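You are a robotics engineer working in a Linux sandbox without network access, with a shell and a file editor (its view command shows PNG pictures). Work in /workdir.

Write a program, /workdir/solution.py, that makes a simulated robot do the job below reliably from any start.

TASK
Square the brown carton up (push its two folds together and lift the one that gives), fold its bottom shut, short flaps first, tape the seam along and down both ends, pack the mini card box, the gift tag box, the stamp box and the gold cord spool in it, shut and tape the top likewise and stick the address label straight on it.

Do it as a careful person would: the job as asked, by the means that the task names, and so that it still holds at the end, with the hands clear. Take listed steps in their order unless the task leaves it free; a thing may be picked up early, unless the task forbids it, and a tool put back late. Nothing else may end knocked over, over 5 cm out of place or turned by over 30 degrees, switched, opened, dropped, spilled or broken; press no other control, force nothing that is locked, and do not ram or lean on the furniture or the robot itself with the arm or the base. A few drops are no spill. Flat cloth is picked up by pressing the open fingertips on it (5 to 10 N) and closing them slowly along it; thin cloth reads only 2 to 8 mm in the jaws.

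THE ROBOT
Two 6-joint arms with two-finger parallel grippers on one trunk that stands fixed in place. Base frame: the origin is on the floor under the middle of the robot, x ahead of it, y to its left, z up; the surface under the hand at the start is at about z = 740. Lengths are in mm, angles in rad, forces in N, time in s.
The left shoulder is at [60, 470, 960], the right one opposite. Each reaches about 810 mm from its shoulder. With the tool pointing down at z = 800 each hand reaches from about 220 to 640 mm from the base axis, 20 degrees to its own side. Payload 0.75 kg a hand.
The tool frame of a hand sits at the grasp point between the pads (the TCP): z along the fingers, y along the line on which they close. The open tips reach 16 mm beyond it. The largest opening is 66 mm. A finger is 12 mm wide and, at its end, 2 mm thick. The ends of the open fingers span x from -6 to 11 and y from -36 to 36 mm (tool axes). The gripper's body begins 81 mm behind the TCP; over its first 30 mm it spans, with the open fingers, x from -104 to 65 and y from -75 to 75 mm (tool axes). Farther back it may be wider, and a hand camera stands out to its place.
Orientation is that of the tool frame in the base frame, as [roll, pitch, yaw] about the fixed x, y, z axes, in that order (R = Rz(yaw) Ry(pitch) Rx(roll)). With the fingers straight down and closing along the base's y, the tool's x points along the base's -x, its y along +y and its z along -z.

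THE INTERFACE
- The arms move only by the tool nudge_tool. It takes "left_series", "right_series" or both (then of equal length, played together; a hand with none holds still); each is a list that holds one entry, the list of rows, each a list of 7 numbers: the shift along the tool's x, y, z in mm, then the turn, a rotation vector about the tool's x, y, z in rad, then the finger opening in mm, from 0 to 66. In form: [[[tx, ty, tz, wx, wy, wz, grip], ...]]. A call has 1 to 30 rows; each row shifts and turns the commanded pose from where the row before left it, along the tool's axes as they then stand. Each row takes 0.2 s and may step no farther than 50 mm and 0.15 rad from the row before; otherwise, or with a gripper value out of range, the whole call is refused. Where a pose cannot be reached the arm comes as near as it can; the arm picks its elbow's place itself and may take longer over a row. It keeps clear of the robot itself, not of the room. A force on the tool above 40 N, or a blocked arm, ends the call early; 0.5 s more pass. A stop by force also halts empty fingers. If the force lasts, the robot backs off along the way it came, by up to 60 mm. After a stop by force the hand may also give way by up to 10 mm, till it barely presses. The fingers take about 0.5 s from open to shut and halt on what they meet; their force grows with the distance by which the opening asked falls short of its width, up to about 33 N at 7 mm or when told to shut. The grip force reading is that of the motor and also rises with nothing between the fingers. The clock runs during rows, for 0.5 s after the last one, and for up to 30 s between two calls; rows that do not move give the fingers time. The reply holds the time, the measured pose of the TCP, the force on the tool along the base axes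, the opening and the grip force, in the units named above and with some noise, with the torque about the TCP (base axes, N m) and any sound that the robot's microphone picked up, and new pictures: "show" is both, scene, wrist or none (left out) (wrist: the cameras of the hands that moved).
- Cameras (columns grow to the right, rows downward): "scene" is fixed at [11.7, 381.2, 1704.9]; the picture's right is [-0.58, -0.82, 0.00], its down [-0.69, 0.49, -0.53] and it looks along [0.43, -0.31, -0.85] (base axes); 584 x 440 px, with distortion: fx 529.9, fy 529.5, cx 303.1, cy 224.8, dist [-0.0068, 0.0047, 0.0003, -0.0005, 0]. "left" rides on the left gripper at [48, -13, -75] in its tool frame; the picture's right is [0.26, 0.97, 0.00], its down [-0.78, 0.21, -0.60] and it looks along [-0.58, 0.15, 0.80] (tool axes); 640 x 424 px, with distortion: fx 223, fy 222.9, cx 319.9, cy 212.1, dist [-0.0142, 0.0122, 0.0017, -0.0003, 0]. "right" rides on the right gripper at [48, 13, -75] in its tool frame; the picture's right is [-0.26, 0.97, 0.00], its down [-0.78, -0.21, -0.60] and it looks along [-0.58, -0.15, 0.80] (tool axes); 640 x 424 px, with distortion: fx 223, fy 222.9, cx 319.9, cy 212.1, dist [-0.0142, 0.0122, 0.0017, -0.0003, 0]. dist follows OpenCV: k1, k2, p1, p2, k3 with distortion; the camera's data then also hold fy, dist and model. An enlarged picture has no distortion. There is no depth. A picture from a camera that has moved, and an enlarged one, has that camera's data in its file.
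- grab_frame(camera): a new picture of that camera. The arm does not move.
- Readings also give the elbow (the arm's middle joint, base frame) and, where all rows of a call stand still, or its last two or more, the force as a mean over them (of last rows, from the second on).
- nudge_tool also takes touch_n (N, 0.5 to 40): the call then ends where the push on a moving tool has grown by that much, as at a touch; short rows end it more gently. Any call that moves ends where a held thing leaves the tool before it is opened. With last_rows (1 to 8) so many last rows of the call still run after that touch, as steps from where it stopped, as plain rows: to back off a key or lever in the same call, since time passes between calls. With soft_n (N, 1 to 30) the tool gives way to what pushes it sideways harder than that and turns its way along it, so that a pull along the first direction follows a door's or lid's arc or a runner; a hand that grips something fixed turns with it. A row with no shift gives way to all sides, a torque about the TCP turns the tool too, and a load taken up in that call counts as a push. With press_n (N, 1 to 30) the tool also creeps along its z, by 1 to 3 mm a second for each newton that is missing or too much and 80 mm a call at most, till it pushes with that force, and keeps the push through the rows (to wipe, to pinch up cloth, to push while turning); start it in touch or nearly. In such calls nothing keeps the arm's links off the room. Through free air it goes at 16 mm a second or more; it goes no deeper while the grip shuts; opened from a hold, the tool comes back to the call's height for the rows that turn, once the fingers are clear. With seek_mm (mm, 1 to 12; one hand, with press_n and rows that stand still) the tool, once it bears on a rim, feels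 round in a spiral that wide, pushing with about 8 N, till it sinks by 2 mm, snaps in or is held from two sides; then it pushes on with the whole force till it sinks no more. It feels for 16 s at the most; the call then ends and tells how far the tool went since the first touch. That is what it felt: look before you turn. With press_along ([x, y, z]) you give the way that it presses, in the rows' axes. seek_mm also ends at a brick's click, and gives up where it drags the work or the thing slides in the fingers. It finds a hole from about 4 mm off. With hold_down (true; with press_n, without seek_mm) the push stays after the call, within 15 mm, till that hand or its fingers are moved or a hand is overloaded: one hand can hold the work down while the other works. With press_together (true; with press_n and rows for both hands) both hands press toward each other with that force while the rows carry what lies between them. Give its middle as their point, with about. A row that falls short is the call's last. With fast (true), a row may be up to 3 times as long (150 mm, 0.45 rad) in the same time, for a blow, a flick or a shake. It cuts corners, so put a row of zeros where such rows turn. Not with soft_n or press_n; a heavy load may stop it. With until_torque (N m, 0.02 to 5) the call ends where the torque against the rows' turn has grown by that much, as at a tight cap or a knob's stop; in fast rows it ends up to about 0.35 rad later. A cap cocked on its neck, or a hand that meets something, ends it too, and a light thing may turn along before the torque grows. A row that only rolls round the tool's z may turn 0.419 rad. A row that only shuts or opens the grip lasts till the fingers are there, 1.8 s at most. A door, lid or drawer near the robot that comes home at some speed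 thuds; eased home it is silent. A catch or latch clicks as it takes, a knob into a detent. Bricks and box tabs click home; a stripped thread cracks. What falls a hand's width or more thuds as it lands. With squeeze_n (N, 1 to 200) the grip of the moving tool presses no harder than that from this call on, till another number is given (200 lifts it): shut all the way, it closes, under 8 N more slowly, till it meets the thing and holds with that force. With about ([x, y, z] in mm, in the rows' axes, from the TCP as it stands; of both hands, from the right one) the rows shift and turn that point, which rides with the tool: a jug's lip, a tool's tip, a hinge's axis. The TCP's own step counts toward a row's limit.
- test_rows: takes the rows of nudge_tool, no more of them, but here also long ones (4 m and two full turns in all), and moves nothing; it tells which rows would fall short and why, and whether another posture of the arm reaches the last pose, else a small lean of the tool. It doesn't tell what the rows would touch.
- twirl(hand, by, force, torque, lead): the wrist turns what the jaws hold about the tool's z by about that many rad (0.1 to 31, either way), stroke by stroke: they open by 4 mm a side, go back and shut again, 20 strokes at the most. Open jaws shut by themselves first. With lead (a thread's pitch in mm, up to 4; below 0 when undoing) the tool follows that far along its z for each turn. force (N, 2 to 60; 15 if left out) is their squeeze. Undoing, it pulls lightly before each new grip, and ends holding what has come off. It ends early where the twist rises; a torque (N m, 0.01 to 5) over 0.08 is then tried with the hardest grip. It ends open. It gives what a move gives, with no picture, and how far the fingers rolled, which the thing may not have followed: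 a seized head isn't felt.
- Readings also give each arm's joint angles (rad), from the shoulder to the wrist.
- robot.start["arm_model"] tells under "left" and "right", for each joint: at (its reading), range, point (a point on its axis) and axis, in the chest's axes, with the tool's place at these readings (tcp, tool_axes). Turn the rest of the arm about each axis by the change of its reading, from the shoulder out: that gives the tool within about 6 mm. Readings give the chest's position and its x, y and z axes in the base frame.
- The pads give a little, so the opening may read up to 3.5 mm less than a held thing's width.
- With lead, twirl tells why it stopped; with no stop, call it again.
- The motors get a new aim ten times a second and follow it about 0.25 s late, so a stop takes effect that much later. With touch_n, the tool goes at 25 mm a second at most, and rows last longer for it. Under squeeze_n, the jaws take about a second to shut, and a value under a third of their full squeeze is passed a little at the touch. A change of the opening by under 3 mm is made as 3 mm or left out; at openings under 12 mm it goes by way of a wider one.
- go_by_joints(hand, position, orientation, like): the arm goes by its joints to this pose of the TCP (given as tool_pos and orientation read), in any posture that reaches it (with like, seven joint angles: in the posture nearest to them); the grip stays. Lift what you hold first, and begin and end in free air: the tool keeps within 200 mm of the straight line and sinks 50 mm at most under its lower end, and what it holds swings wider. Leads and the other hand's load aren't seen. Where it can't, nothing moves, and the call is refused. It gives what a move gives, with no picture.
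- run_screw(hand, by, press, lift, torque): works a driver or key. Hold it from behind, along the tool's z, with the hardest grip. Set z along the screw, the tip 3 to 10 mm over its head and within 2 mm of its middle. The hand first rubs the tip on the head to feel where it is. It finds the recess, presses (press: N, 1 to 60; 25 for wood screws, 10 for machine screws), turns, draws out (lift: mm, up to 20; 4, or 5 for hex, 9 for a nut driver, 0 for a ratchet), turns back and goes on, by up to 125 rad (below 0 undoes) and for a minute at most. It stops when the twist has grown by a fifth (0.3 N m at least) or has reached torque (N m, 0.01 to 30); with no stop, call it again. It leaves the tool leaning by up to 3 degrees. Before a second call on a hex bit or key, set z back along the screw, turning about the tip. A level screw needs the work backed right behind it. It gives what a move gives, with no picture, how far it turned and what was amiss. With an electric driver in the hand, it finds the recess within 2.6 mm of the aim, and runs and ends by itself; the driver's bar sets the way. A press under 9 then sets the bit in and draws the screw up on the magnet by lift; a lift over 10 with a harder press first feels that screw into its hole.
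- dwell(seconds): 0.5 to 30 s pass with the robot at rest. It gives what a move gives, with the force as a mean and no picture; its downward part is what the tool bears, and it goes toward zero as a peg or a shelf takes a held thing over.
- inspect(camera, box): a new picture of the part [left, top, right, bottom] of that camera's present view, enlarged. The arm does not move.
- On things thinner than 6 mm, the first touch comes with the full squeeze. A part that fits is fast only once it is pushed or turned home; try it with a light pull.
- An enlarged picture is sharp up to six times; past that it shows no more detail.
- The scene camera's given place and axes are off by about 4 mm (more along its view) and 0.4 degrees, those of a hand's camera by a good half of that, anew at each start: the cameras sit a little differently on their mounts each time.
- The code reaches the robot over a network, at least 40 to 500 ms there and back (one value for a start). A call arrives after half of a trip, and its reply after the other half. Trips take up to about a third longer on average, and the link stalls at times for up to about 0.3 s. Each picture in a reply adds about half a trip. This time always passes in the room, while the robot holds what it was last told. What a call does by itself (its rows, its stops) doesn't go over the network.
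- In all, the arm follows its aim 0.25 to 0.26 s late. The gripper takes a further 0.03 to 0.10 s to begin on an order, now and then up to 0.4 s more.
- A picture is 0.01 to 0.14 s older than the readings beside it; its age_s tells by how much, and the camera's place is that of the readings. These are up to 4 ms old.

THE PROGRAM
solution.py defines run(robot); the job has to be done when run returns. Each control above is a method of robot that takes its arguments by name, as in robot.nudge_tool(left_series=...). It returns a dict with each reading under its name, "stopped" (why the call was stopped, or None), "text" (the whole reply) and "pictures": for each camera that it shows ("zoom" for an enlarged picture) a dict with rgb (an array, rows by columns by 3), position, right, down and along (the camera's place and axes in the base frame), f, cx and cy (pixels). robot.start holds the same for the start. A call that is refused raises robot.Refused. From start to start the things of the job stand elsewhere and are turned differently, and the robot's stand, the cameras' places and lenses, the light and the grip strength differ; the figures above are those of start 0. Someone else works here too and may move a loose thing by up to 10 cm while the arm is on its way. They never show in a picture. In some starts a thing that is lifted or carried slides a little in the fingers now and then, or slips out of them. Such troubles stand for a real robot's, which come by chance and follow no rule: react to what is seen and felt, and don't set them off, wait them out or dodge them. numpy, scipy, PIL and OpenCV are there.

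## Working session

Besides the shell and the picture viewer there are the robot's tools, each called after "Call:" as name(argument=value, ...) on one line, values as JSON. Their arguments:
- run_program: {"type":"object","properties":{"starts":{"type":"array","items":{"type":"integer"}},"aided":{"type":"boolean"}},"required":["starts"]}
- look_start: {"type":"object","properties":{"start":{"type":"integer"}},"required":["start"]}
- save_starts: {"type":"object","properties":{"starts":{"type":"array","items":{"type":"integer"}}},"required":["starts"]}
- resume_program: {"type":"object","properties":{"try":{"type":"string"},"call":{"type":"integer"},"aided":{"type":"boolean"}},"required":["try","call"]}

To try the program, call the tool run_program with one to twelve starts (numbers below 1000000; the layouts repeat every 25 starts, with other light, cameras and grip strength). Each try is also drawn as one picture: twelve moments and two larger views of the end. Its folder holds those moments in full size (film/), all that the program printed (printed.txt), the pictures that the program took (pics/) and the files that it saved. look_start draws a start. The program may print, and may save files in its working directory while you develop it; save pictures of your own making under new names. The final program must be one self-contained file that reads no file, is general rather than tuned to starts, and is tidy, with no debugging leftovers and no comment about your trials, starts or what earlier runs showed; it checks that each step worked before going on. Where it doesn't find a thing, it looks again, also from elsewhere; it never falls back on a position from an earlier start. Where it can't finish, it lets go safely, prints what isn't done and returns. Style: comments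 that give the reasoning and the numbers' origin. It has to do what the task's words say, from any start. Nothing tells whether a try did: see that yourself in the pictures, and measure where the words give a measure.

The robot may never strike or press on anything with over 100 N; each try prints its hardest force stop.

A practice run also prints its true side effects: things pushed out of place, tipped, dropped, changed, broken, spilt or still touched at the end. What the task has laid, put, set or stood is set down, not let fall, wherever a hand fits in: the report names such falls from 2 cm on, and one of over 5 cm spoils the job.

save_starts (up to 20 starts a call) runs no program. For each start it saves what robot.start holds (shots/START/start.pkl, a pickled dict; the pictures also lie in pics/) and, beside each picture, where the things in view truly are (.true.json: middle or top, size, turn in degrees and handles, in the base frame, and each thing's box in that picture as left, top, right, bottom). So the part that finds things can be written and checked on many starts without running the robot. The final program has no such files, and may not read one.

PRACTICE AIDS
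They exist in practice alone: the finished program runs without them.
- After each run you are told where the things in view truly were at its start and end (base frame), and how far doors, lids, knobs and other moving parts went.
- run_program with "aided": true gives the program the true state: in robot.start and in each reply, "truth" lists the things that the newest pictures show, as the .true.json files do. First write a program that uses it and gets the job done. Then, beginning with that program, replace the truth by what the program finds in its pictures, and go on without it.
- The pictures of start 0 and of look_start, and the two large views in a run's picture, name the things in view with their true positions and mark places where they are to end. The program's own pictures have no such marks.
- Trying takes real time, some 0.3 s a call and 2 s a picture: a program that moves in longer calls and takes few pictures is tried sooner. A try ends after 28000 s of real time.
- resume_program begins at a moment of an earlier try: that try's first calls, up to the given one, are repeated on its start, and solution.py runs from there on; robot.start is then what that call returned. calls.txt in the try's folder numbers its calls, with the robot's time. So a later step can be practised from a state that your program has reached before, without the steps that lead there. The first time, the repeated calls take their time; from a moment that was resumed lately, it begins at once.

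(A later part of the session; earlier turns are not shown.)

View /workdir/runs/117_start307/film.png

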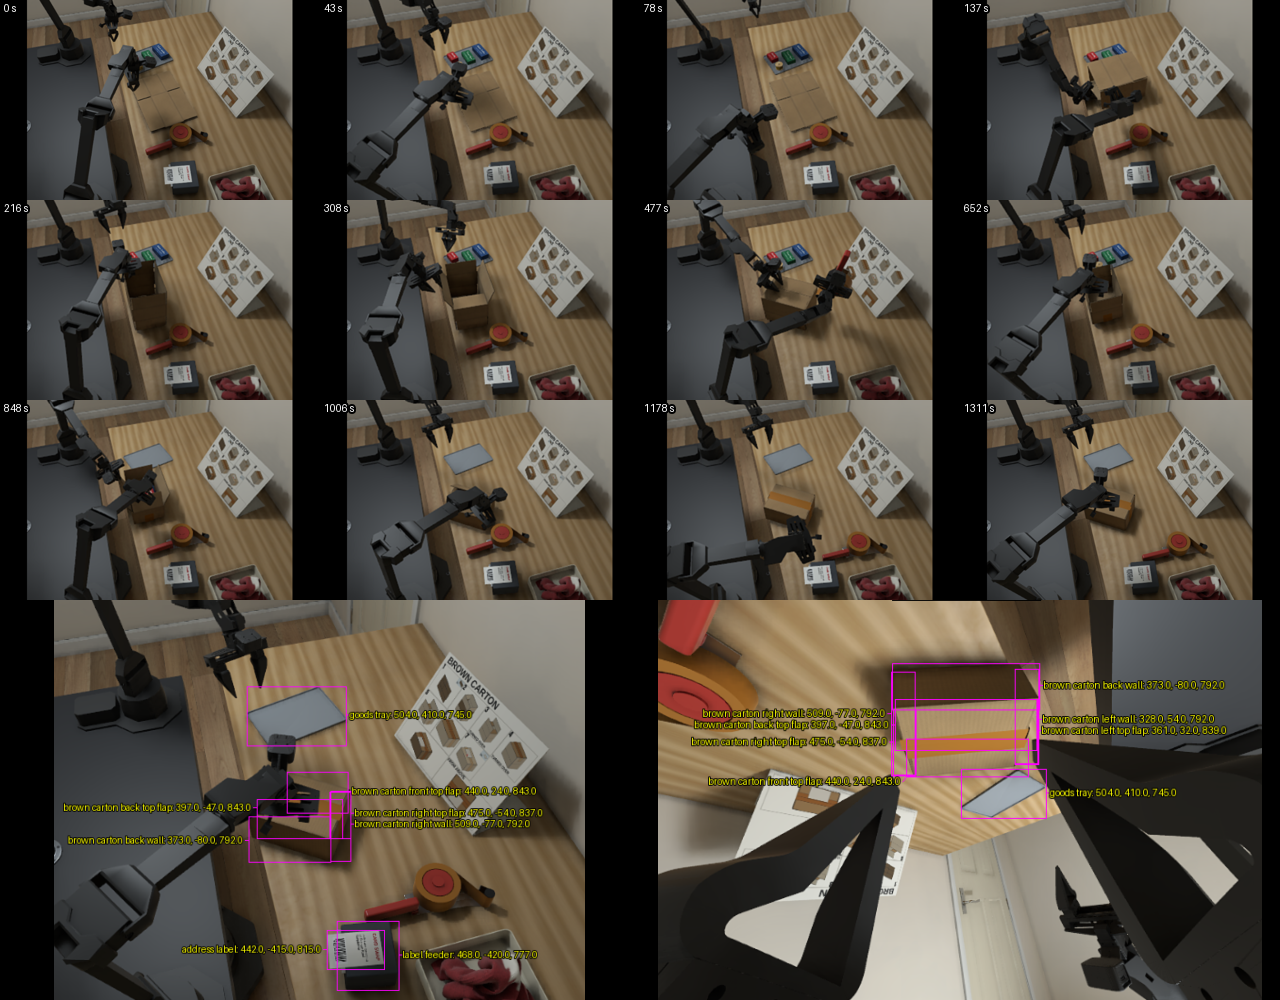

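```bash
cd /workdir; sed -n 800,1046p src/h_job.py
```

```text
class Packing(Folding):
    """The steps in which a hand brings something to the carton: the tape, the goods and the label."""

    # -- Taking up and putting back -----------------------------------------

    def grasp(self, arm, name, take, grip, way, squeeze):
        """Grip a thing at the tool pose `take`; way has the tool poses that lead up from where it belongs."""
        rig = self.rig
        for T, speed in ((take @ pose(-30 * Z), 150), (take, 60)):
            self.move(speed=speed, rest=1, **{arm.name: T})
            NOTE("grasp", name, np.round((inv(arm.aim) @ arm.now)[:3, 3]), np.round(arm.force))
            # The tips go 15 mm down past a good's top; one that lands on it must not be pushed on.
            if (inv(arm.aim) @ arm.now)[2, 3] < -9:
                raise Trouble("a finger has run against the %s" % name)
            rig.settle(arm.name)
        self.held, self.grip = Held(arm, name, [T @ inv(grip) for T in way], arm.grip), grip
        del self.things[name]
        rig.fingers(squeeze=squeeze, rows=6, **{arm.name: 0})
        self.feel()

    def feel(self):
        if self.held.arm.width < EMPTY:
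            raise Trouble("the %s is not in the hand" % self.held.name)

    def carry(self, balls):
        self.held.arm.carried = np.c_[at(inv(self.grip), balls[:, :3]), balls[:, 3:]]

    def forget_held(self):
        """Till the next look, the thing is taken to lie in its old place."""
        arm, name, *_ = self.held
        self.held = arm.load = arm.carried = None
        if name in self.places:
            self.things[name] = placed(self.places[name], THINGS[name].bulk)

    def put_back(self):
        """Set the held thing down in its place, by the way that it came."""
        arm, name, way, opening = self.held
        poses = self.homeward() if name == "tape gun" else [F @ self.grip for F in way]
        self.travel(**{arm.name: poses[-1]})
        self.move(speed=80, spin=0.4, **{arm.name: poses[-2]})
        arm.load = arm.load and (GUN_ON_NOSE, arm.load[1])
        self.move(speed=80, spin=0.4, rest=1, **{arm.name: poses[-3::-1]})
        self.forget_held()
        self.gun_home = None
        self.rig.fingers(**{arm.name: opening})
        self.withdraw(**{arm.name: 90})

    # -- Tape ---------------------------------------------------------------

    def plan_gun(self, G, grips):
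        """The best of the grips (cost, grip), and tool poses that tip the gun, which lies in the frame G, up over its
        nose and lift it."""
        nose = at(G, [5, -8, -GUN_HEIGHT])

        def raising(choice, shares=(0.33, 0.65)):
            grip, lean, elevation, veer = choice
            upright = rotvec(gun_pose(Z, elevation, rz(veer * DEG) @ -G[:3, 0])[:3, :3] @ G[:3, :3].T)
            poses = [turn_about(nose, upright * s) @ G @ grip for s in (*shares, 1)]
            lying = G @ turn_about([0, 31, -10], lean * DEG * X) @ grip
            return [lying] + poses[:-1] + [shifted(poses[-1], [-20, 0, 110])]

        options = [(cost + lean / 5 + abs(rise - 45) / 40 + abs(veer + 15) / 50, (grip, lean, rise, veer))
                   for cost, grip in grips for lean in range(2, 15) for rise in (45, 60) for veer in (0, -15, -30)]
        choice = self.pick("right", options, raising, self.scene(without=["tape gun"]), "handle the tape gun", 22.0)
        return choice[0], raising(choice, np.linspace(0.02 * choice[1], 0.65, 10))

    def homeward(self):
        """Tool poses that lead up from the gun's place, as the gun now sits in the hand. Where it has swivelled too far
        for the arm, the hand makes up for only a part of that, and the table turns the gun back in the jaws."""
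        swivel = rotvec(gun_grip(-5)[:3, :3] @ self.grip[:3, :3].T)
        self.rig.right.carried = None       # the gun is meant to touch the table
        _, poses = self.plan_gun(self.gun_home, [(4 * s, turn_about(GUN_HELD, s * swivel) @ self.grip)
                                                 for s in np.linspace(0, 1, 5)])
        self.carry(gun_balls())
        return poses

    def bend_wrist(self, flipped):
        """High above the table, let the right wrist go over to its other posture."""
        arm = self.rig.right
        if arm.flipped != flipped:
            T = pose([400, -380, 1080], axes([0.2, 0.5, -0.8], y=Y if flipped else -Y))
            self.travel(right=T)
            q = arm.chain.inverse(T @ pose(R=rz(np.pi)), flip=flipped)
            self.ran(any(self.rig.jump("right", q) and np.abs(arm.q - q).max() < 0.15 for _ in range(3)))

    def take_gun(self):
        """Take the gun up by its handle. Only with the wrist bent backward can the arm take it round the carton."""
        arm, grips = self.rig.right, [(tilt / 15, gun_grip(-tilt)) for tilt in (0, 5, 10)]
        arm.grip = 44
        self.bend_wrist(True)
        self.travel(rest=2, right=self.plan_gun(self.places["tape gun"], grips)[1][0] @ pose(-90 * Z))
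        G = self.unmoved("tape gun", self.sights(["right"], self.corners("tape gun")))
        # If the gun slipped out in an earlier attempt, it is still to go back to where it lay before that.
        self.places["tape gun"] = self.gun_home = G if self.gun_home is None else self.gun_home
        grip, poses = self.plan_gun(G, grips)
        self.travel(right=poses[0] @ pose(-90 * Z))
        self.grasp(arm, "tape gun", poses[0], grip, poses, 200)     # the full squeeze
        middle = at(inv(grip), GUN_MIDDLE)
        arm.load = (GUN_ON_NOSE, middle)
        self.move(right=poses[1:-1], speed=80, spin=0.4, rest=1)
        arm.load = (GUN_MASS, middle)
        self.carry(gun_balls())
        self.move(right=poses[-1], speed=80, spin=0.4, rest=1)
        self.feel()

    def see_held_gun(self):
        """Measure how the gun sits in the hand, and where the carton has been pushed to."""
        arm, gun = self.rig.right, THINGS["tape gun"]
        self.feel()

        def slipped(x):
            return arm.now @ inv(self.grip) @ moved(pose(GUN_HELD), x) @ pose(-GUN_HELD)

        bulk = placed(arm.now @ inv(self.grip), gun.bulk)
        sights = self.sights(CAMERAS, box_corners(bulk[:5]))
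        x, _, share = fit(sights, lambda x: placed(slipped(x), gun.solids), [8, 3, 4, 1.5, 4, 4], self.carton.boxes())
        NOTE("held gun", share, np.round(x, 1))
        if share < FOUND:
            raise Trouble("the tape gun has slipped in the hand")
        self.grip, carton = inv(slipped(x)) @ arm.now, self.carton
        screens = placed(slipped(x), gun.bulk) + self.screens("carton")
        spread = [6, 6, 0.5, 0.1, 0.1, 2]       # it can only have slid on the table
        x, _, share = fit(sights, lambda x: carton.but(T=moved(carton.T, x)).boxes(), spread, screens, 12.0)
        if share > SURE:
            self.carton = carton.but(T=moved(carton.T, x))

    def seam_frame(self):
        """Frame on the middle of the shut end, with x along the seam and away from the robot."""
        T = self.carton.T
        return pose(T[:3, 3] + (WALL_HALF[1] + BOARD) * Z, axes(Z, x=T[:3, 0] * np.sign(T[0, 0])))

    def gun_aim(self, along, up, elevation, push_along=0.0, push_up=0.0):
        """The aim that has the roller's middle at this place of the seam frame, pushing with this force."""
        S = self.seam_frame()
        G = gun_pose(at(S, [along, 0, up]), elevation, -S[:3, 0])
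        force = S[:3, :3] @ [push_along, 0, push_up]
        # Beyond 0.4 N m the handle prises the jaws apart, and the gun turns in them by 25 degrees for each N m.
        held = at(G, GUN_HELD)
        torque = G[:3, 2] @ (np.cross(G[:3, 3] - held, -force) + np.cross(at(G, GUN_MIDDLE) - held, -4.4 * Z)) / 1000
        T = G @ turn_about(GUN_HELD, -np.sign(torque) * max(0.0, abs(torque) - 0.4) * 25 * DEG * Z) @ self.grip
        return self.rig.right.pressing(T, force, at(inv(T), G[:3, 3]))

    def tape(self):
        """Tape the seam in one strip: up the far wall, along the top toward the robot, and down the near wall.

        The tape takes only where the roller presses within 12 mm of the seam, and is then heard to rip off its roll.
        Every push shifts the gun a little in the jaws, so it is measured anew before each stretch. The roller goes
        round the edges in the air, where it cannot hook behind them. A stop on the way is given as gun_aim takes it;
        the tape takes from 3 N on, and the handle's elevations are those that keep the roll clear of the carton.
        """
        rig, left = self.rig, self.rig.left
        wall = LONG / 2 + BOARD + ROLLER

        def go(*stops, speed=40):
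            self.move(right=[self.gun_aim(*stop) for stop in stops], speed=speed, rest=1)

        def measure(*stops):
            go(*stops)
            self.see_held_gun()

        def aim(*stops):
            go(*stops, speed=70)
            rig.settle("right")

        def lay(*stops, speed=40, fresh=False):
            rig.heard = ""
            for stop in stops:
                go(stop, speed=speed)
                roller = (inv(self.seam_frame()) @ rig.right.now @ inv(self.grip))[:3, 3]
                NOTE("lay", stop[:2], np.round(roller))
                if abs(roller[0] - stop[0]) > 45 and stop[1] > 0:
                    raise Trouble("the tape gun's roller is caught")
            if "rip" not in rig.heard or "snap" in rig.heard and not fresh:
                raise Trouble("the tape did not run off in one piece")

        self.travel(right=self.gun_aim(160, 40, 102))
        measure((150, 25, 104))
        measure((145, -20, 108))
        aim((137, -42, 108))
        lay((wall, -42, 108, -4), (wall, -42, 108, -5.8), (wall, -5, 108, -5.8), fresh=True)
        measure((wall, 2, 105, -2.5), (124, 12, 102, -1.5), (118, 22, 102, -0.5), (106, 26, 100))
        aim((98, 19, 100))
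        lay((96, ROLLER, 100, 0, -3), (88, ROLLER, 99, 0, -7), (20, ROLLER, 95, 0, -8))
        # The tape holds the flaps now, so the left hand can make way and hold the carton from the side.
        aside = self.seam_frame()[:3, :3] @ [-10, 70, 30]
        self.move(left=[left.now @ pose(-15 * Z), shifted(left.now @ pose(-30 * Z), aside)], speed=80, rest=1)
        measure((20, 20, 90))
        left.grip, S = 0, self.seam_frame()
        options = [(cost + (30 - along) / 20, tip_pose(at(S, [along, 55, 2]), R))
                   for cost, R in stances(S[:3, :3] @ [0, -1, -1], 20) for along in (30, 5, -20, -45)]
        hold = self.pick("left", options, lambda T: [T], self.scene(without=["carton"], other=("right", None)),
                         "hold the carton")
        self.move(left=[hold @ pose(-50 * Z), shifted(hold, 10 * Z), left.pressing(hold, -14 * Z)], speed=100, rest=1)
        aim((26, 19, 90))
        lay((26, ROLLER, 90, 0, -8), (-40, ROLLER, 80, 0, -8), (-110, ROLLER, 50, 0, -7), speed=60)
        measure((-122, ROLLER, 45, 0, -5), (-145, 10, 35), (-145, -10, 30))
        aim((-136, -25, 30))
        lay((-wall, -25, 30, 3), (-wall, -25, 30, 5.5), (-wall, -43, 30, 5.5))
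        # Raising the handle brings the blade onto the tape. A rip is heard for each 25 mm laid, and this end needs two.
        depth = -43
        for elevation in (44, 45, 48, 52, 56, 60, 64):
            go((-wall - (elevation - 44) / 5, depth, elevation, 5))
            if "snap" in rig.heard:
                break
            if rig.heard.count("rip") < 2:
                depth = -51
        go((-170, depth, 50), (-170, 60, 60), speed=80)
        self.strips[self.carton.taped[1]] += 1
        self.fresh_tape = True
        # With the push gone, the jaws square the handle again.
        self.grip = pose(self.grip[:3, 3], axes(self.grip[:3, 2] * [1, 0, 1], y=-Y))
        self.lift_off(S[:3, :3] @ rz(np.pi), 40, [10, 16, 22])

    def seal(self):
        """Hold the long flaps shut, tape them and put the gun back."""
        if self.carton.folds[0, [1, 3]].max() < 70 * DEG:
            self.swing(*TAPING_PLACE, slack=2.5)
        self.locate("right", ["tape gun"])
        self.hold_shut()
        self.take_gun()
        self.tape()
        self.put_back()

    def check_tape(self):
        """Look whether the tape lies along the seam and down both ends. First the gun has to be back in its place."""
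        if self.gun_home is not None:
            self.locate("right", ["tape gun"])
            self.take_gun()
            self.put_back()
        self.bend_wrist(False)
        self.carton = self.carton.but(taped=True)
        try:
            sights = self.see_carton(right=(-58, 30, 310))     # low and near, so as to see the far wall
            gaps = tape_gaps(sights, self.carton, self.screens("carton"))
        finally:
            self.carton = self.last_seen = self.carton.but(taped=False)
        # Glare can hide the three places on a wall; after two strips that were heard to take, that calls for no third.
        top, self.fresh_tape = self.carton.taped[1], False
        if gaps > (1 if self.strips[top] == 1 else 3):
            raise Trouble("the tape does not cover the seam and both ends")
        self.carton = self.carton.but(taped=True)
        self.carton = self.last_seen = self.carton if top else self.carton.upended()

    # -- Goods --------------------------------------------------------------
```

```bash
cd /workdir; sed -n 1046,1361p src/h_job.py
```

```text
    def right_spool(self):
        """A spool that slipped out may lie on its side. The hand takes it at one flange, leaning by 45 degrees, and
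        stands it on the tray leaning as far the other way."""
        name, home = "lying spool", self.places["tray"] @ pose(5 * Z)       # the other goods have left the tray by now
        self.places |= {name: self.places["gold cord spool"], "gold cord spool": home}
        self.things["gold cord spool"] = []
        self.locate("left", [name], (150, 320, 320))

        def righting(choice):
            end, side, spin = choice
            grip = tip_pose([7, 0, 20], axes([1, 0, -1], y=side * Y))
            take, put = self.places[name] @ pose(R=rz(end)) @ ON_SIDE @ grip, home @ pose(R=rz(spin * DEG)) @ grip
            return [take @ pose(-60 * Z), take, shifted(take, 70 * Z)] + [shifted(put, up * Z) for up in (70, 25, 0)]

        options = [(0, (end, side, spin)) for end in (0, np.pi) for side in (1, -1) for spin in range(0, 360, 30)]
        before, take, lifted, *down = righting(self.pick("left", options, righting, self.scene(without=[name, "tray"]),
                                                         "stand the spool up", OPEN, steady=False))
        self.travel(rest=2, left=before)
        self.unmoved(name, self.sights(["left"], self.corners(name), 15))
        self.grasp(self.rig.left, name, take, inv(home) @ down[-1], down[::-1], 10)
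        del self.places[name]
        self.move(left=lifted, speed=100)
        self.put_back()

    def plan_pack(self, name, carton):
        """Cost, the good's place in the carton, the jaws' opening, and a function that gives the tool poses."""
        arm, (size, (along, aside, height)) = self.rig.left, GOODS[name]
        near = np.sign(carton.T[:3, 0] @ (arm.chain.shoulder - carton.T[:3, 3]))
        slot = carton.T @ pose([near * along, aside, BOARD - WALL_HALF[0] + height], rz(np.pi * (near * along < 0)))
        outward = np.sign(near * along * aside)

        def carrying(choice):
            spin, offset, lean, tilt = choice
            grip = tip_pose([offset, 0, size[2] - 15], axes(ry(-lean * DEG) @ -Z, x=X))
            take = self.places[name] @ pose(R=rz(spin * DEG)) @ grip
            # The hand's rail is nearly as wide as the carton, so the hand leans till the rail is in the middle.
            put = slot @ turn_about([0, -outward * size[1] / 2, 0], outward * tilt * DEG * X) @ grip
            return [take, take @ pose(-60 * Z)] + [shifted(put, up * Z) for up in (190 - height, 120, 80, 40, 0)]

        spins, offsets = (range(0, 360, 30), [0]) if size[0] == size[1] else ((0, 180), (-14, 0, 14))
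        options = [(abs(offset) / 25 + lean / 60 + abs(tilt - 14) / 10, (spin, offset, lean, tilt))
                   for spin in spins for offset in offsets for lean in (0, 8, 16, 24) for tilt in (10, 14, 18, 22)]
        width = min(OPEN, size[1] + 14)
        cost, choice = choose(arm, options, carrying, self.scene(carton, without=[name, "tray"]), width, steady=False)
        NOTE("pick pack the", name, "left", cost, choice, np.round(carton.T[:2, 3]))
        return cost, slot, width, choice and (lambda: carrying(choice))

    def make_packing_room(self, name):
        """Stand the carton where the left hand has room both to take this good and to reach into the carton."""
        T = self.carton.T
        R = rz(wrap(np.pi - 2 * heading(T[:3, 0])) / 2) @ T[:3, :3]

        def standing(place):
            return [self.carton.but(T=pose([*place, T[2, 3]], R))]

        # Farther from the goods, it has to come nearer to the robot to stay within that reach.
        spots = [self.spots(wanted, standing)[0] for wanted in np.linspace(PACKING_PLACE, (345, -20), 5)]
        costs = [k / 3 + cost + self.plan_pack(name, *standing(place))[0] for k, (cost, place) in enumerate(spots)]
        self.swing(spots[np.argmin(costs)][1], -90, 0.5)

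    def pack(self, name):
        """Set one of the goods down in its corner of the carton."""
        rig, arm = self.rig, self.rig.left
        try:
            self.locate("left", [name])
        except Trouble:
            if name != "gold cord spool":
                raise
            return self.right_spool()
        cost, slot, width, carrying = self.plan_pack(name, self.carton)
        if cost > 5:    # it is about 2 where nothing is in the way
            self.make_packing_room(name)
            _, slot, width, carrying = self.plan_pack(name, self.carton)
        if carrying is None:
            raise Trouble("the left hand has no room to pack the " + name)
        self.travel(rest=2, left=carrying()[1])
        self.places[name] = self.unmoved(name, self.sights(["left"], self.corners(name), 15))
        carton, (take, _, above, *_, put) = self.carton, carrying()
        way = [shifted(take, up * Z) for up in (0, 25, 70)]
        self.grasp(arm, name, take, inv(self.places[name]) @ take, way, 10)     # gently: the boxes are of thin card
        self.move(left=way[-1], speed=100)
        self.carry(good_balls(GOODS[name][0]))
        self.travel(left=above)
        rig.settle("left")
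        self.confirm()
        self.move(left=shifted(put, 25 * Z), speed=110, rest=1)
        rig.settle("left", tries=1)
        self.feel()
        self.move(left=put, speed=50, rest=1)
        rig.fingers(left=width)
        held, self.held, arm.carried = self.held, None, None
        self.goods.remove(name)
        self.move(left=[shifted(put, 30 * Z), above], speed=120, rest=2)
        if find(self.sights(HANDS, carton.outline()), THINGS[name], slot, carton.boxes(), 40) is None:
            # It was felt in the hand deep in the carton, so it has either come up again or slid off its place.
            rig.fingers(left=0, squeeze=10, rows=6)
            if arm.width > EMPTY:
                self.held, self.goods = held, [name] + self.goods
                raise Trouble("the %s clings to the hand" % name)
            print("The %s was let go inside the carton, but is not seen in its corner." % name)

    # -- Label --------------------------------------------------------------

    def take_label(self):
        """Pinch the label by the end that sticks out of the feeder, and peel it off upward."""
        self.locate("right", ["label feeder"])
        rig, right, S, label = self.rig, self.rig.right, self.seam_frame(), self.places["label feeder"]
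        way = [label @ pose(d) for d in ([0, 0, 0], [12, 0, 50], [15, 0, 140])]

        def taking(pitch, slant, side):
            # Where the feeder stands near the robot, the fingers come at a wide slant, over the label's side edge.
            before = [-25, -slant / 4, 0] if abs(slant) < 50 else [-2, -54 * np.sign(slant), 0]
            return [pinching(F, pitch, slant, side) for F in [label @ pose(before)] + way]

        options = [((pitch / 35) ** 2 + lay / 30 + abs(slant - 45) / 40, (pitch, lay, sense * slant, side))
                   for pitch in (15, 22, 30, 38, 46) for lay in (30, 38, 46) for slant in (15, 30, 45, 52, 60, 66, 72)
                   for sense in (1, -1) for side in (1, -1)]
        choice = self.pick("right", options, lambda c: taking(c[0], *c[2:]) + laying(S, *c[1:]), self.scene(),
                           "take the label", 12.0, steady=False)
        pitch, self.label_plan = choice[0], choice[1:]
        right.grip = 12 + 2 * PINCH[0] * np.sin(pitch * DEG)
        before, take, *lifted = taking(pitch, *choice[2:])
        self.travel(right=shifted(before, 45 * Z))
        self.move(right=before, speed=60, rest=1)
        rig.settle("right")
        seen = self.unmoved("label feeder", self.sights(("right", "scene"), self.corners("label feeder"), 25))
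        # Each of the two looks errs by some 4 mm, so the hand goes by their mean.
        self.move(right=shifted(take, (seen[:3, 3] - label[:3, 3]) / 2), speed=30, rest=1)
        rig.fingers(right=0, squeeze=15, rows=6)
        self.grip = pinching(HERE, 0, *choice[2:])
        self.held = Held(right, "label", [T @ inv(self.grip) for T in [take] + lifted], 12)
        # The robot may take the jerk of peeling for a slip and stop; label_error looks whether the label is still held.
        if not rig.move(right=lifted, speed=50, rest=1):
            self.move(right=lifted[-1], speed=50, rest=1)
        self.carry(np.array([[x, y, -x / 4, 12, 8] for x in (60, 105) for y in (-30, 30)]))

    def dab(self, arm, poses):
        """Wiping would drag the carton along, so the fingertips press spot after spot."""
        path = []
        for T in poses:
            path += [shifted(T, 7 * Z), arm.pressing(T, -6 * Z), arm.pressing(T, -8 * Z), shifted(T, 7 * Z)]
        self.move(speed=70, **{arm.name: path})

    def label_error(self):
        """The shift and turn along the table that make up for how the label is seen to hang in the hand."""
        right = self.rig.right
        F, droop = right.aim @ inv(self.grip) @ pose(PINCH), DROOP * np.cos(self.label_plan[0] * DEG)

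        def hanging(x):
            return hanging_label(F @ moved(HERE, x), droop + x[6] * DEG)

        edges, wanted = hanging(np.zeros(7))
        corners, spread = box_corners(edges), np.array([6, 6, 2, 2, 2, 5, 6])
        # Edge on, it cannot be measured, so the left hand looks first from where it sees most of its face or its back.
        places, fits = [(120, 50, 330), (115, 12, 270), (95, 12, 330)], []
        for place in sorted(places, key=lambda place: -abs(skyward(*place[:2]) @ wanted[:3, 2])):
            self.look_from(left=self.vantage("left", corners.mean(0), *place))
            sights = self.sights(("left", "scene"), corners, 25)
            fits += [fit(sights, lambda x: hanging(x)[0], wider * spread, [], 10.0) for wider in (1, 2, 3)]
            x, _, share = max(fits, key=lambda found: found[2])
            NOTE("held label", share, np.round(x, 1), unit(self.rig.camera("left")[:3, 3] - F[:3, 3]) @ wanted[:3, 2])
            if share > 0.85:        # hanging free, it shows nearly all of its edge
                break
        if share < SURE:
            self.forget_held()
            raise Trouble("the label is not in the hand")
        end = hanging(x)[1]
        return pose(wanted[:3, 3], rz(heading(wanted[:3, 1]) - heading(end[:3, 1]))) @ pose(-end[:3, 3])

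    def lay_label(self):
        """Lay the label on, free end first; the left hand presses that end down while the right one lets go."""
        rig, left, right, S = self.rig, self.rig.left, self.rig.right, self.seam_frame()
        L, poses = label_place(S, self.label_plan[1]), laying(S, *self.label_plan)
        self.travel(right=shifted(poses[0], 20 * Z))
        self.move(right=poses[0], speed=50, rest=2)
        rig.settle("right")
        error = self.label_error()
        self.confirm()
        over, *down = [error @ T for T in poses]
        self.move(right=[over] + down, speed=25, rest=1)
        spots = [(104, 0), (104, 24), (104, -24), (80, 0)]
        self.label_laid = True
        self.forget_held()
        R = self.pick("left", stances(-Z, 40), lambda R: dabbing(L, R, spots),
                      self.scene(without=["carton"], other=("right", None)), "press the label")
        *first, hold = dabbing(L, R, spots)
        left.grip = 0
        self.travel(left=shifted(first[0], 40 * Z))
        self.dab(left, first)
        self.move(left=[shifted(hold, 7 * Z), left.pressing(hold, -7 * Z)], speed=70, rest=1)
        rig.fingers(right=8)
        self.move(right=[shifted(down[-1], L[:3, :3] @ d) for d in ([-25, 0, 2], [-45, 0, 15])], speed=30, rest=1)
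        self.move(right=right.aim @ pose(-40 * Z), left=shifted(hold, 60 * Z))

    def see_label(self):
        """The label's frame on the carton."""
        sights, S = self.see_carton(), self.seam_frame()
        L = find(sights, THINGS["label"], label_place(S, 1), [], 80)
        if L is None:
            raise Trouble("the label is not on the carton")
        NOTE("label at", at(inv(S) @ L, LABEL[0] / 2 * X), wrap(2 * heading((inv(S) @ L)[:3, 0])) / 2 / DEG)
        return pose([*L[:2, 3], S[2, 3]], rz(heading(L[:3, 0])))

    def press_label(self):
        """Press the label on in four rows of spots, two at a time."""
        L, spots = self.see_label(), [(x, 0) for x in np.linspace(107, 7, 8)]
        options = [((lean / 30) ** 2, axes(-Z, y=side * L[:3, 1]) @ ry(lean * DEG))
                   for lean in range(-40, 41, 10) for side in (1, -1)]
        scene = self.scene(without=["carton"])
        plans = [(*choose(arm, options, lambda R: dabbing(L, R, spots[::7]), scene, 56.0), arm)
                 for arm in self.rig.arms.values()]
        _, R, arm = min(plans, key=lambda plan: plan[0])
        if R is None:
            raise Trouble("the hands have no room to press the label on")
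        arm.grip = 18
        self.travel(**{arm.name: shifted(dabbing(L, R, spots)[0], 30 * Z)})
        self.dab(arm, dabbing(L, R, spots))
        self.rig.fingers(**{arm.name: 56})
        self.dab(arm, dabbing(L, R, spots[::-1]))
        self.move(**{arm.name: shifted(arm.aim, 40 * Z)})
        askew = wrap(2 * (heading(self.see_label()[:3, 0]) - heading(self.carton.T[:3, 0]))) / 2
        print("The carton is packed, taped and labelled; the label is %.1f degrees off the seam." % abs(askew / DEG))
        self.done = True


class Job(Packing):
    """The order of the steps, and what to do when one goes wrong."""

    def back_off(self):
        """Take the load off the hands, let go of the carton and draw back from it."""
        rig, scene = self.rig, self.scene()
        if self.held and self.held.name != "label" and self.held.arm.width < EMPTY:
            self.forget_held()
        for arm in rig.arms.values():
            if not (self.held and self.held.arm is arm):
                arm.grip = min(OPEN, arm.width + 14)
        rig.move(speed=60, rest=3, **{h: arm.now for h, arm in rig.arms.items()})
        for h, arm in reversed(rig.arms.items()):
            T, away, up = arm.aim, -70 * arm.aim[:3, 2], 40 * Z
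            if arm.load:
                away, up = 25 * unit(((T @ inv(self.grip))[:3, 3] - self.carton.T[:3, 3]) * [1, 1, 0]), 90 * Z
            elif scene.distance(T[:3, 3]) > 90:
                continue
            rig.move(speed=80, **{h: [within_reach(arm, T, shift) for shift in (away, away + up)]})

    def recover(self, keep=None):
        """After trouble: get clear, see how the carton stands now, and put back what a hand holds, except `keep`."""
        self.back_off()
        if self.last_seen:
            self.seek_carton()
            if self.held and self.held.name != keep:
                self.put_back()
            self.bend_wrist(False)
            self.see_carton()

    def next_step(self):
        """What the carton, as last seen, needs next: a method and its arguments."""
        if self.last_seen is None:
            return self.survey,
        if self.fresh_tape:
            return self.check_tape,
        if self.carton.T[2, 2] < -0.7 and not any(self.carton.taped):
            self.carton = self.carton.upended()     # both ends of the open tube are alike
        carton = self.carton
        folds, upright, (shut, bottom_shut) = carton.folds[0] / DEG, carton.T[2, 2], carton.taped
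        if shut:
            return self.press_label if self.label_laid else self.lay_label if self.held else self.take_label,
        if upright < -0.7 and bottom_shut:
            return self.roll,
        if upright < 0.7:
            return self.stand_up if bottom_shut or carton.skew > 78 * DEG else self.square_up,
        if folds[[1, 3]].min() > 35:
            return self.seal,
        # Long flaps wedge on short ones that stand 5 degrees above level; the one over the goods is held down instead.
        short = [(h, wanted > 45) for h, wanted in (("right", 86), ("left", 45 if bottom_shut else 86))
                 if folds[self.facing(0)[h]] < wanted]
        if not short or folds[[1, 3]].max() > 35:
            return self.crease_long,
        if folds[[1, 3]].max() > -12:
            return self.flare,
        if bottom_shut and self.goods:
            return self.pack, self.goods[0]
        return self.fold_short, *short[0]

    def undone(self):
        taped = self.last_seen.taped if self.last_seen else (False, False)
        parts = [("square the carton up", self.last_seen and abs(self.last_seen.skew / DEG - 90) < 12),
                 ("fold and tape the bottom", taped[1]),
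                 *(("pack the " + name, name not in self.goods) for name in GOODS),
                 ("shut and tape the top", taped[0]),
                 ("stick the label on", self.done)]
        return [what for what, done in parts if not done]

    def attempt(self, action, *arguments):
        """Tells whether the action ran through. A ValueError comes from a fit to pictures that show next to nothing."""
        try:
            action(*arguments)
        except (Trouble, ValueError) as trouble:
            print("Trouble: %s." % trouble)
            NOTE(traceback.format_exc() if isinstance(trouble, ValueError) else [f.name for f in traceback.extract_tb(trouble.__traceback__) if f.name != "g"][1:])
            return False
        return True

    def work(self):
        """Every step ends with a look, and the next is chosen by what was seen; so a failed step is taken again."""
        tries = Counter()
        while not self.done:
            step = self.next_step()
            stage = step, self.last_seen and self.last_seen.taped
            tries[stage] += 1
            recoveries = (self.attempt(self.recover, "label") for _ in range(3))
            if tries[stage] > TRIES or not (self.attempt(*step) or any(recoveries)):
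                self.attempt(self.recover)
                print("Not done: %s." % ", ".join(self.undone()))
                return
```

```bash
cd /workdir; cat src/e_plan.py; grep -n "GUN\|gun" src/f_things.py
```

```text
# ---------------------------------------------------------------------------
# Keeping clear. An arm is covered by balls, everything else by boxes (pose, half size).
# ---------------------------------------------------------------------------
TIP = 16.0      # the fingertips reach this far beyond the TCP


def tip_pose(point, R):
    """Tool pose that has the middle of its fingertips at this point."""
    return pose(np.asarray(point, float) - TIP * R[:, 2], R)


def box(T, low, high):
    """The box between two corners given in the frame T."""
    low, high = np.array(low, float), np.array(high, float)
    return T @ pose((low + high) / 2), np.abs(high - low) / 2


def cylinder(T, radius, low, high):
    """As box, round the z axis of T; its half size has only two numbers."""
    return T @ pose((low + high) / 2 * Z), np.array([radius, (high - low) / 2])


def placed(T, solids):
    return [(T @ F, half) for F, half in solids]


def box_corners(boxes):
    signs = np.array([[i, j, k] for i in (-1, 1) for j in (-1, 1) for k in (-1, 1)])
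    return np.concatenate([at(T, signs * half) for T, half in boxes])


def hand_balls(width, side):
    """Rows of x, y, z, radius (tool frame) and the clearance wanted, which is least near the fingertips."""
    balls = [(2, j * width / 2, TIP - 3, 6, -12) for j in (-1, 1)]      # the tips themselves are meant to touch
    for back in (9, 16, 25, 36, 50, 66, 82):
        # Seen in the hand cameras: a finger widens and thickens by 0.39 mm for each mm behind its tip.
        wide, thick = min(4 + 0.39 * back, 28), min(2 + 0.39 * back, 26)
        balls += [(i * (wide - thick / 2), j * (width + thick) / 2, TIP - back, thick / 2, 0.12 * (back - 9))
                  for i in (-1, 0, 1) for j in (-1, 1)]
    balls += [(x, y, -86, 14, 10) for x in (-8, 8) for y in (-62, -40, -14, 14, 40, 62)]               # rail
    balls += [(x, y, -78, 5, 10) for x in (-16, 16) for y in (-71, 71)]
    balls += [(56, -13 * side, -81, 15, 10), (35, -13 * side, -95, 14, 10)]                            # camera
    balls += [(x, y, z, 20, 10) for x in (-50, -74, -98) for y in (-9, 9) for z in (-108, -132)]       # bracket
    balls += [(0, 0, -120, 28, 12), (0, 0, -160, 38, 12), (0, 0, -200, 44, 12)]                        # wrist
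    return np.array(balls, float)


def arm_balls(arm, Q, width=None, laden=True):
    """Middles (postures x balls x 3), radii and wanted clearances of an arm and of what it carries."""
    chain, Q = arm.chain, np.atleast_2d(Q)
    hand = hand_balls(arm.grip if width is None else width, chain.side)
    if laden and arm.carried is not None:
        hand = np.vstack([hand, arm.carried])
    upper = Rotation.from_euler("ZY", np.c_[Q[:, 0], Q[:, 1] + chain.crook]).as_matrix()
    fore = Rotation.from_euler("ZY", np.c_[Q[:, 0], Q[:, 1] + Q[:, 2]]).as_matrix()
    R = fore @ Rotation.from_euler("ZYZ", Q[:, 3:]).as_matrix()
    elbow = chain.shoulder + chain.upper * upper[:, :, 2]
    wrist = elbow + chain.fore * fore[:, :, 2]
    share = np.linspace(0, 0.84, 6)[None, :, None]
    middles = np.concatenate([wrist[:, None] + (hand[:, :3] + chain.hand * Z) @ R.transpose(0, 2, 1),
                              elbow[:, None] + share * (wrist - elbow)[:, None]], 1)
    return middles, np.r_[hand[:, 3], [42.0] * 6], np.r_[hand[:, 4], [15.0] * 6]


class Obstacles:
    """Boxes, and the balls of the other arm as arm_balls gives them for one posture."""

    def __init__(self, boxes, other=None):
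        self.frames = np.array([inv(T)[:3] for T, _ in boxes])
        self.halves = np.array([half for _, half in boxes])
        self.other = other

    def beside(self, other):
        both = copy.copy(self)
        both.other = other
        return both

    def distance(self, P):
        """From each point to the nearest obstacle; below zero inside one."""
        local = (P @ self.frames[:, :, :3].reshape(-1, 3).T).reshape(P.shape[:-1] + (-1, 3)) + self.frames[:, :, 3]
        beyond = np.abs(local) - self.halves
        d = (np.linalg.norm(np.maximum(beyond, 0), axis=-1) + np.minimum(beyond.max(-1), 0)).min(-1)
        if self.other is not None:
            middles, radii, _ = self.other
            apart = cdist(P.reshape(-1, 3), middles[0]) - radii - 12     # the robot keeps a margin to itself
            d = np.minimum(d, apart.min(-1).reshape(d.shape))
        return d

    def crowding(self, balls):
        """For each posture, by how much (mm) the arm comes nearer than it should."""
        middles, radii, wanted = balls
        return (radii + wanted - self.distance(middles)).max(-1)


def leans(z, spread, step=10):
    """Directions up to `spread` degrees from z, each with a cost that is 1 at 30 degrees."""
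    R = axes(z, x=[0.3, 0.1, 1])
    return [((tilt / 30) ** 2, R @ rz(a) @ ry(tilt * DEG) @ Z) for tilt in np.arange(0, spread + 1, step)
            for a in np.linspace(0, 2 * np.pi, max(1, round(360 * np.sin(tilt * DEG) / step)), endpoint=False)]


def stances(z, spread, closing=None, step=10):
    """Tool rotations that lean from z, with costs; they close as nearly as can be along `closing`, or any way."""
    if closing is not None:
        return [(cost, axes(d, y=s * np.asarray(closing))) for cost, d in leans(z, spread, step) for s in (1, -1)]
    return [(cost, axes(d, x=[0.3, 0.1, 1]) @ rz(a * DEG)) for cost, d in leans(z, spread, step)
            for a in range(0, 360, 30)]


def gripping(normal):
    """Tool rotations, with costs, in which the pads touch a face, and not just the slippery fingers: those that lean
    mainly about the line on which they close."""
    R = axes(-normal, x=[0.3, 0.1, 1])
    return [((lean / 30) ** 2 + abs(cant) / 10, R @ rz(a * DEG) @ rx(cant * DEG) @ ry(lean * DEG))
            for a in range(0, 360, 15) for lean in range(-30, 31, 10) for cant in (-5, 0, 5)]


def strain(arm, q):
    """Cost of a posture near a joint stop, near the stretched arm or with the wrist straight."""
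    chain = arm.chain
    room = min(chain.room(q), chain.room(q - arm.offset), abs(q[4]) - 8 * DEG) / DEG
    spare = (chain.upper + chain.fore) * (1 - np.cos((q[2] - chain.crook) / 2))       # mm of reach that are left
    return 100.0 if room < 4 or spare < 12 else max(0.0, 18 - room, (32 - spare) * 0.8) ** 2 / 150


def within_reach(arm, T, shift):
    """The pose T, moved by as much of this shift as the arm can follow."""
    shares = (s for s in (1, 0.85, 0.7, 0.55, 0.4) if strain(arm, arm.solve(shifted(T, s * shift))) < 50)
    return shifted(T, shift * next(shares, 0.2))


def choose(arm, options, path, scenes, width=None, limit=12.0, steady=True):
    """The best of the options (cost, choice): path(choice) gives tool poses, each to keep clear of its scene.

    Returns the cost and the choice; 3 mm of missing clearance cost as much as a lean of 30 degrees, and the joints'
    travel breaks ties. On a steady path no joint may swing round between two poses.
    """
    best, chosen, known = limit, None, {}

    def rate(k, T):
        key = (k, T.round(3).tobytes())      # many options share their first or their last pose
        if key not in known:
            q = arm.solve(T)
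            cost = strain(arm, q)
            if cost < best:
                scene = scenes if isinstance(scenes, Obstacles) else scenes[k]
                cost += max(0.0, scene.crowding(arm_balls(arm, q, width))[0]) / 3
            known[key] = cost, q
        return known[key]

    for cost, choice in sorted(options, key=lambda option: option[0]):
        if cost >= best:
            break
        poses, worst, Q = path(choice), 0.0, {}
        for k in [0, len(poses) - 1] + list(range(1, len(poses) - 1)):
            extra, Q[k] = rate(k, poses[k])
            worst = max(worst, extra)
            if cost + worst >= best:
                break
        else:
            steps = np.abs(np.diff([Q[k] for k in sorted(Q)], axis=0))
            cost += worst + 0.03 * np.abs(Q[0] - arm.aim_q).sum() + 0.1 * steps.sum()
            if cost < best and not (steady and (steps > 1.2).any()):
                best, chosen = cost, choice
    return best, chosen


def choose_both(arms, tasks, width=None, limit=12.0):
    """As choose, for two arms that move together, with options, path and scenes by hand. Each has first pick once."""
    best, chosen = 2 * limit, None
    for first, second in (HANDS, HANDS[::-1]):
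        cost, choice = choose(arms[first], *tasks[first], width, min(limit, best))
        if choice is None:
            break
        options, path, scenes = tasks[second]
        shared = [scene.beside(arm_balls(arms[first], arms[first].solve(T), width))
                  for scene, T in zip(scenes, tasks[first][1](choice))]
        more, other = choose(arms[second], options, path, shared, width, min(limit, best - cost))
        if other is not None:
            best, chosen = cost + more, {first: choice, second: other}
    return best, chosen


def route(arm, goal, scene):
    """Postures through which the arm gets to the goal. Each of its balls keeps 15 mm more than wanted (20 mm at least),
    except near the ends, where it may be as close as it is there."""
    start = arm.aim_q
    ends, radii, wanted = arm_balls(arm, [start, goal])
    spare = scene.distance(ends) - radii - 2

    def free(a, b):
        middles = arm_balls(arm, np.linspace(a, b, int(np.abs(a - b).max() / 0.035) + 3))[0]
        needed = (spare + 0.06 * np.linalg.norm(middles[:, None] - ends, axis=-1)).min(1)
        return bool((scene.distance(middles) - radii >= np.minimum(np.maximum(wanted + 15, 20), needed)).all())

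    def length(*postures):
        return sum(np.linalg.norm((a - b) * [1, 1, 1, 0.4, 0.4, 0.3]) for a, b in zip(postures, postures[1:]))

    if free(start, goal):
        return [goal]
    dice = np.random.default_rng(0)
    for scatter in (0.25, 0.5):
        # Ways round lie mostly above the straight way, where shoulder and elbow are drawn up.
        stops = start + dice.uniform(-0.1, 1.1, (120, 1)) * (goal - start)
        stops += scatter * dice.normal([0, -0.7, -0.4, 0, 0, 0], 1, (120, 6))
        stops = sorted((q for q in stops if arm.chain.room(q) > 0.1 and q[4] * np.sign(goal[4]) > 0.25),
                       key=lambda q: length(start, q, goal))
        outs, ins = [], []
        for q in stops:
            out, home = free(start, q), free(q, goal)
            if out and home:
                return [q, goal]
            outs += [q] * out
            ins += [q] * home
        for a, b in sorted(((a, b) for a in outs for b in ins), key=lambda pair: length(start, *pair, goal))[:60]:
            if free(a, b):
                return [a, b, goal]
    raise Trouble("the %s arm finds no free way" % arm.name)
107:# The tape gun's frame: origin in the middle of its roller, x from the handle to the roller, z along the roller,
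110:GUN_HEIGHT = 30.0                           # of its frame above the table
111:GUN_ROLL = np.array([-104.5, 58.5, 0])      # middle of the roll of tape
112:GUN_MIDDLE = np.array([-120.0, 50, 0])      # middle of gravity
113:GUN_TIP = np.array([-182.0, 31, -16])       # where the fingertips go
114:GUN_HELD = np.array([-182.0, 31, -5])       # where the pads then bear
115:GUN_HAND_ROOM = box(HERE, [-205, 0, -30], [-160, 78, 250])      # what the hand needs over the handle of the lying gun
118:def gun_balls():
119:    """As hand_balls, in the gun's frame; the roller itself is left out, since it is meant to touch."""
120:    rim = [(*(GUN_ROLL + 40 * level(a))[:2], z, 15, 6) for a in np.arange(8) * np.pi / 4 for z in (-15, 14)]
125:def gun_grip(tilt):
128:    return tip_pose(GUN_TIP + [0.7 * tilt, 0, 0], axes(ry(-tilt * DEG) @ -Z, y=-Y))
131:def gun_pose(roller, elevation, way):
132:    """The gun upright, with its handle pointing along `way` and raised by the elevation (degrees)."""
208:def gun_model():
210:    solids = [cylinder(pose(GUN_ROLL), *sizes) for sizes in ((53.5, -24, 24), (36.5, 20, 25), (14, 20, 28))]
212:    patches = {"red": np.r_[ring(GUN_ROLL + 25 * Z, 25), grid(range(-290, -170, 12), [31], 10)],
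213:               "amber": ring(GUN_ROLL + 24 * Z, 46)}
214:    bulk = [box(pose(GUN_ROLL, rz(a * DEG)), [-54, -22, -30], [54, 22, 28]) for a in (0, 45, 90, 135)]
216:    return Thing(solids, patches, bulk, GUN_HEIGHT, ASKEW)
235:          "lying spool": lying_spool_model(), "tray": tray_model(), "tape gun": gun_model(), "label": label_model(),
```

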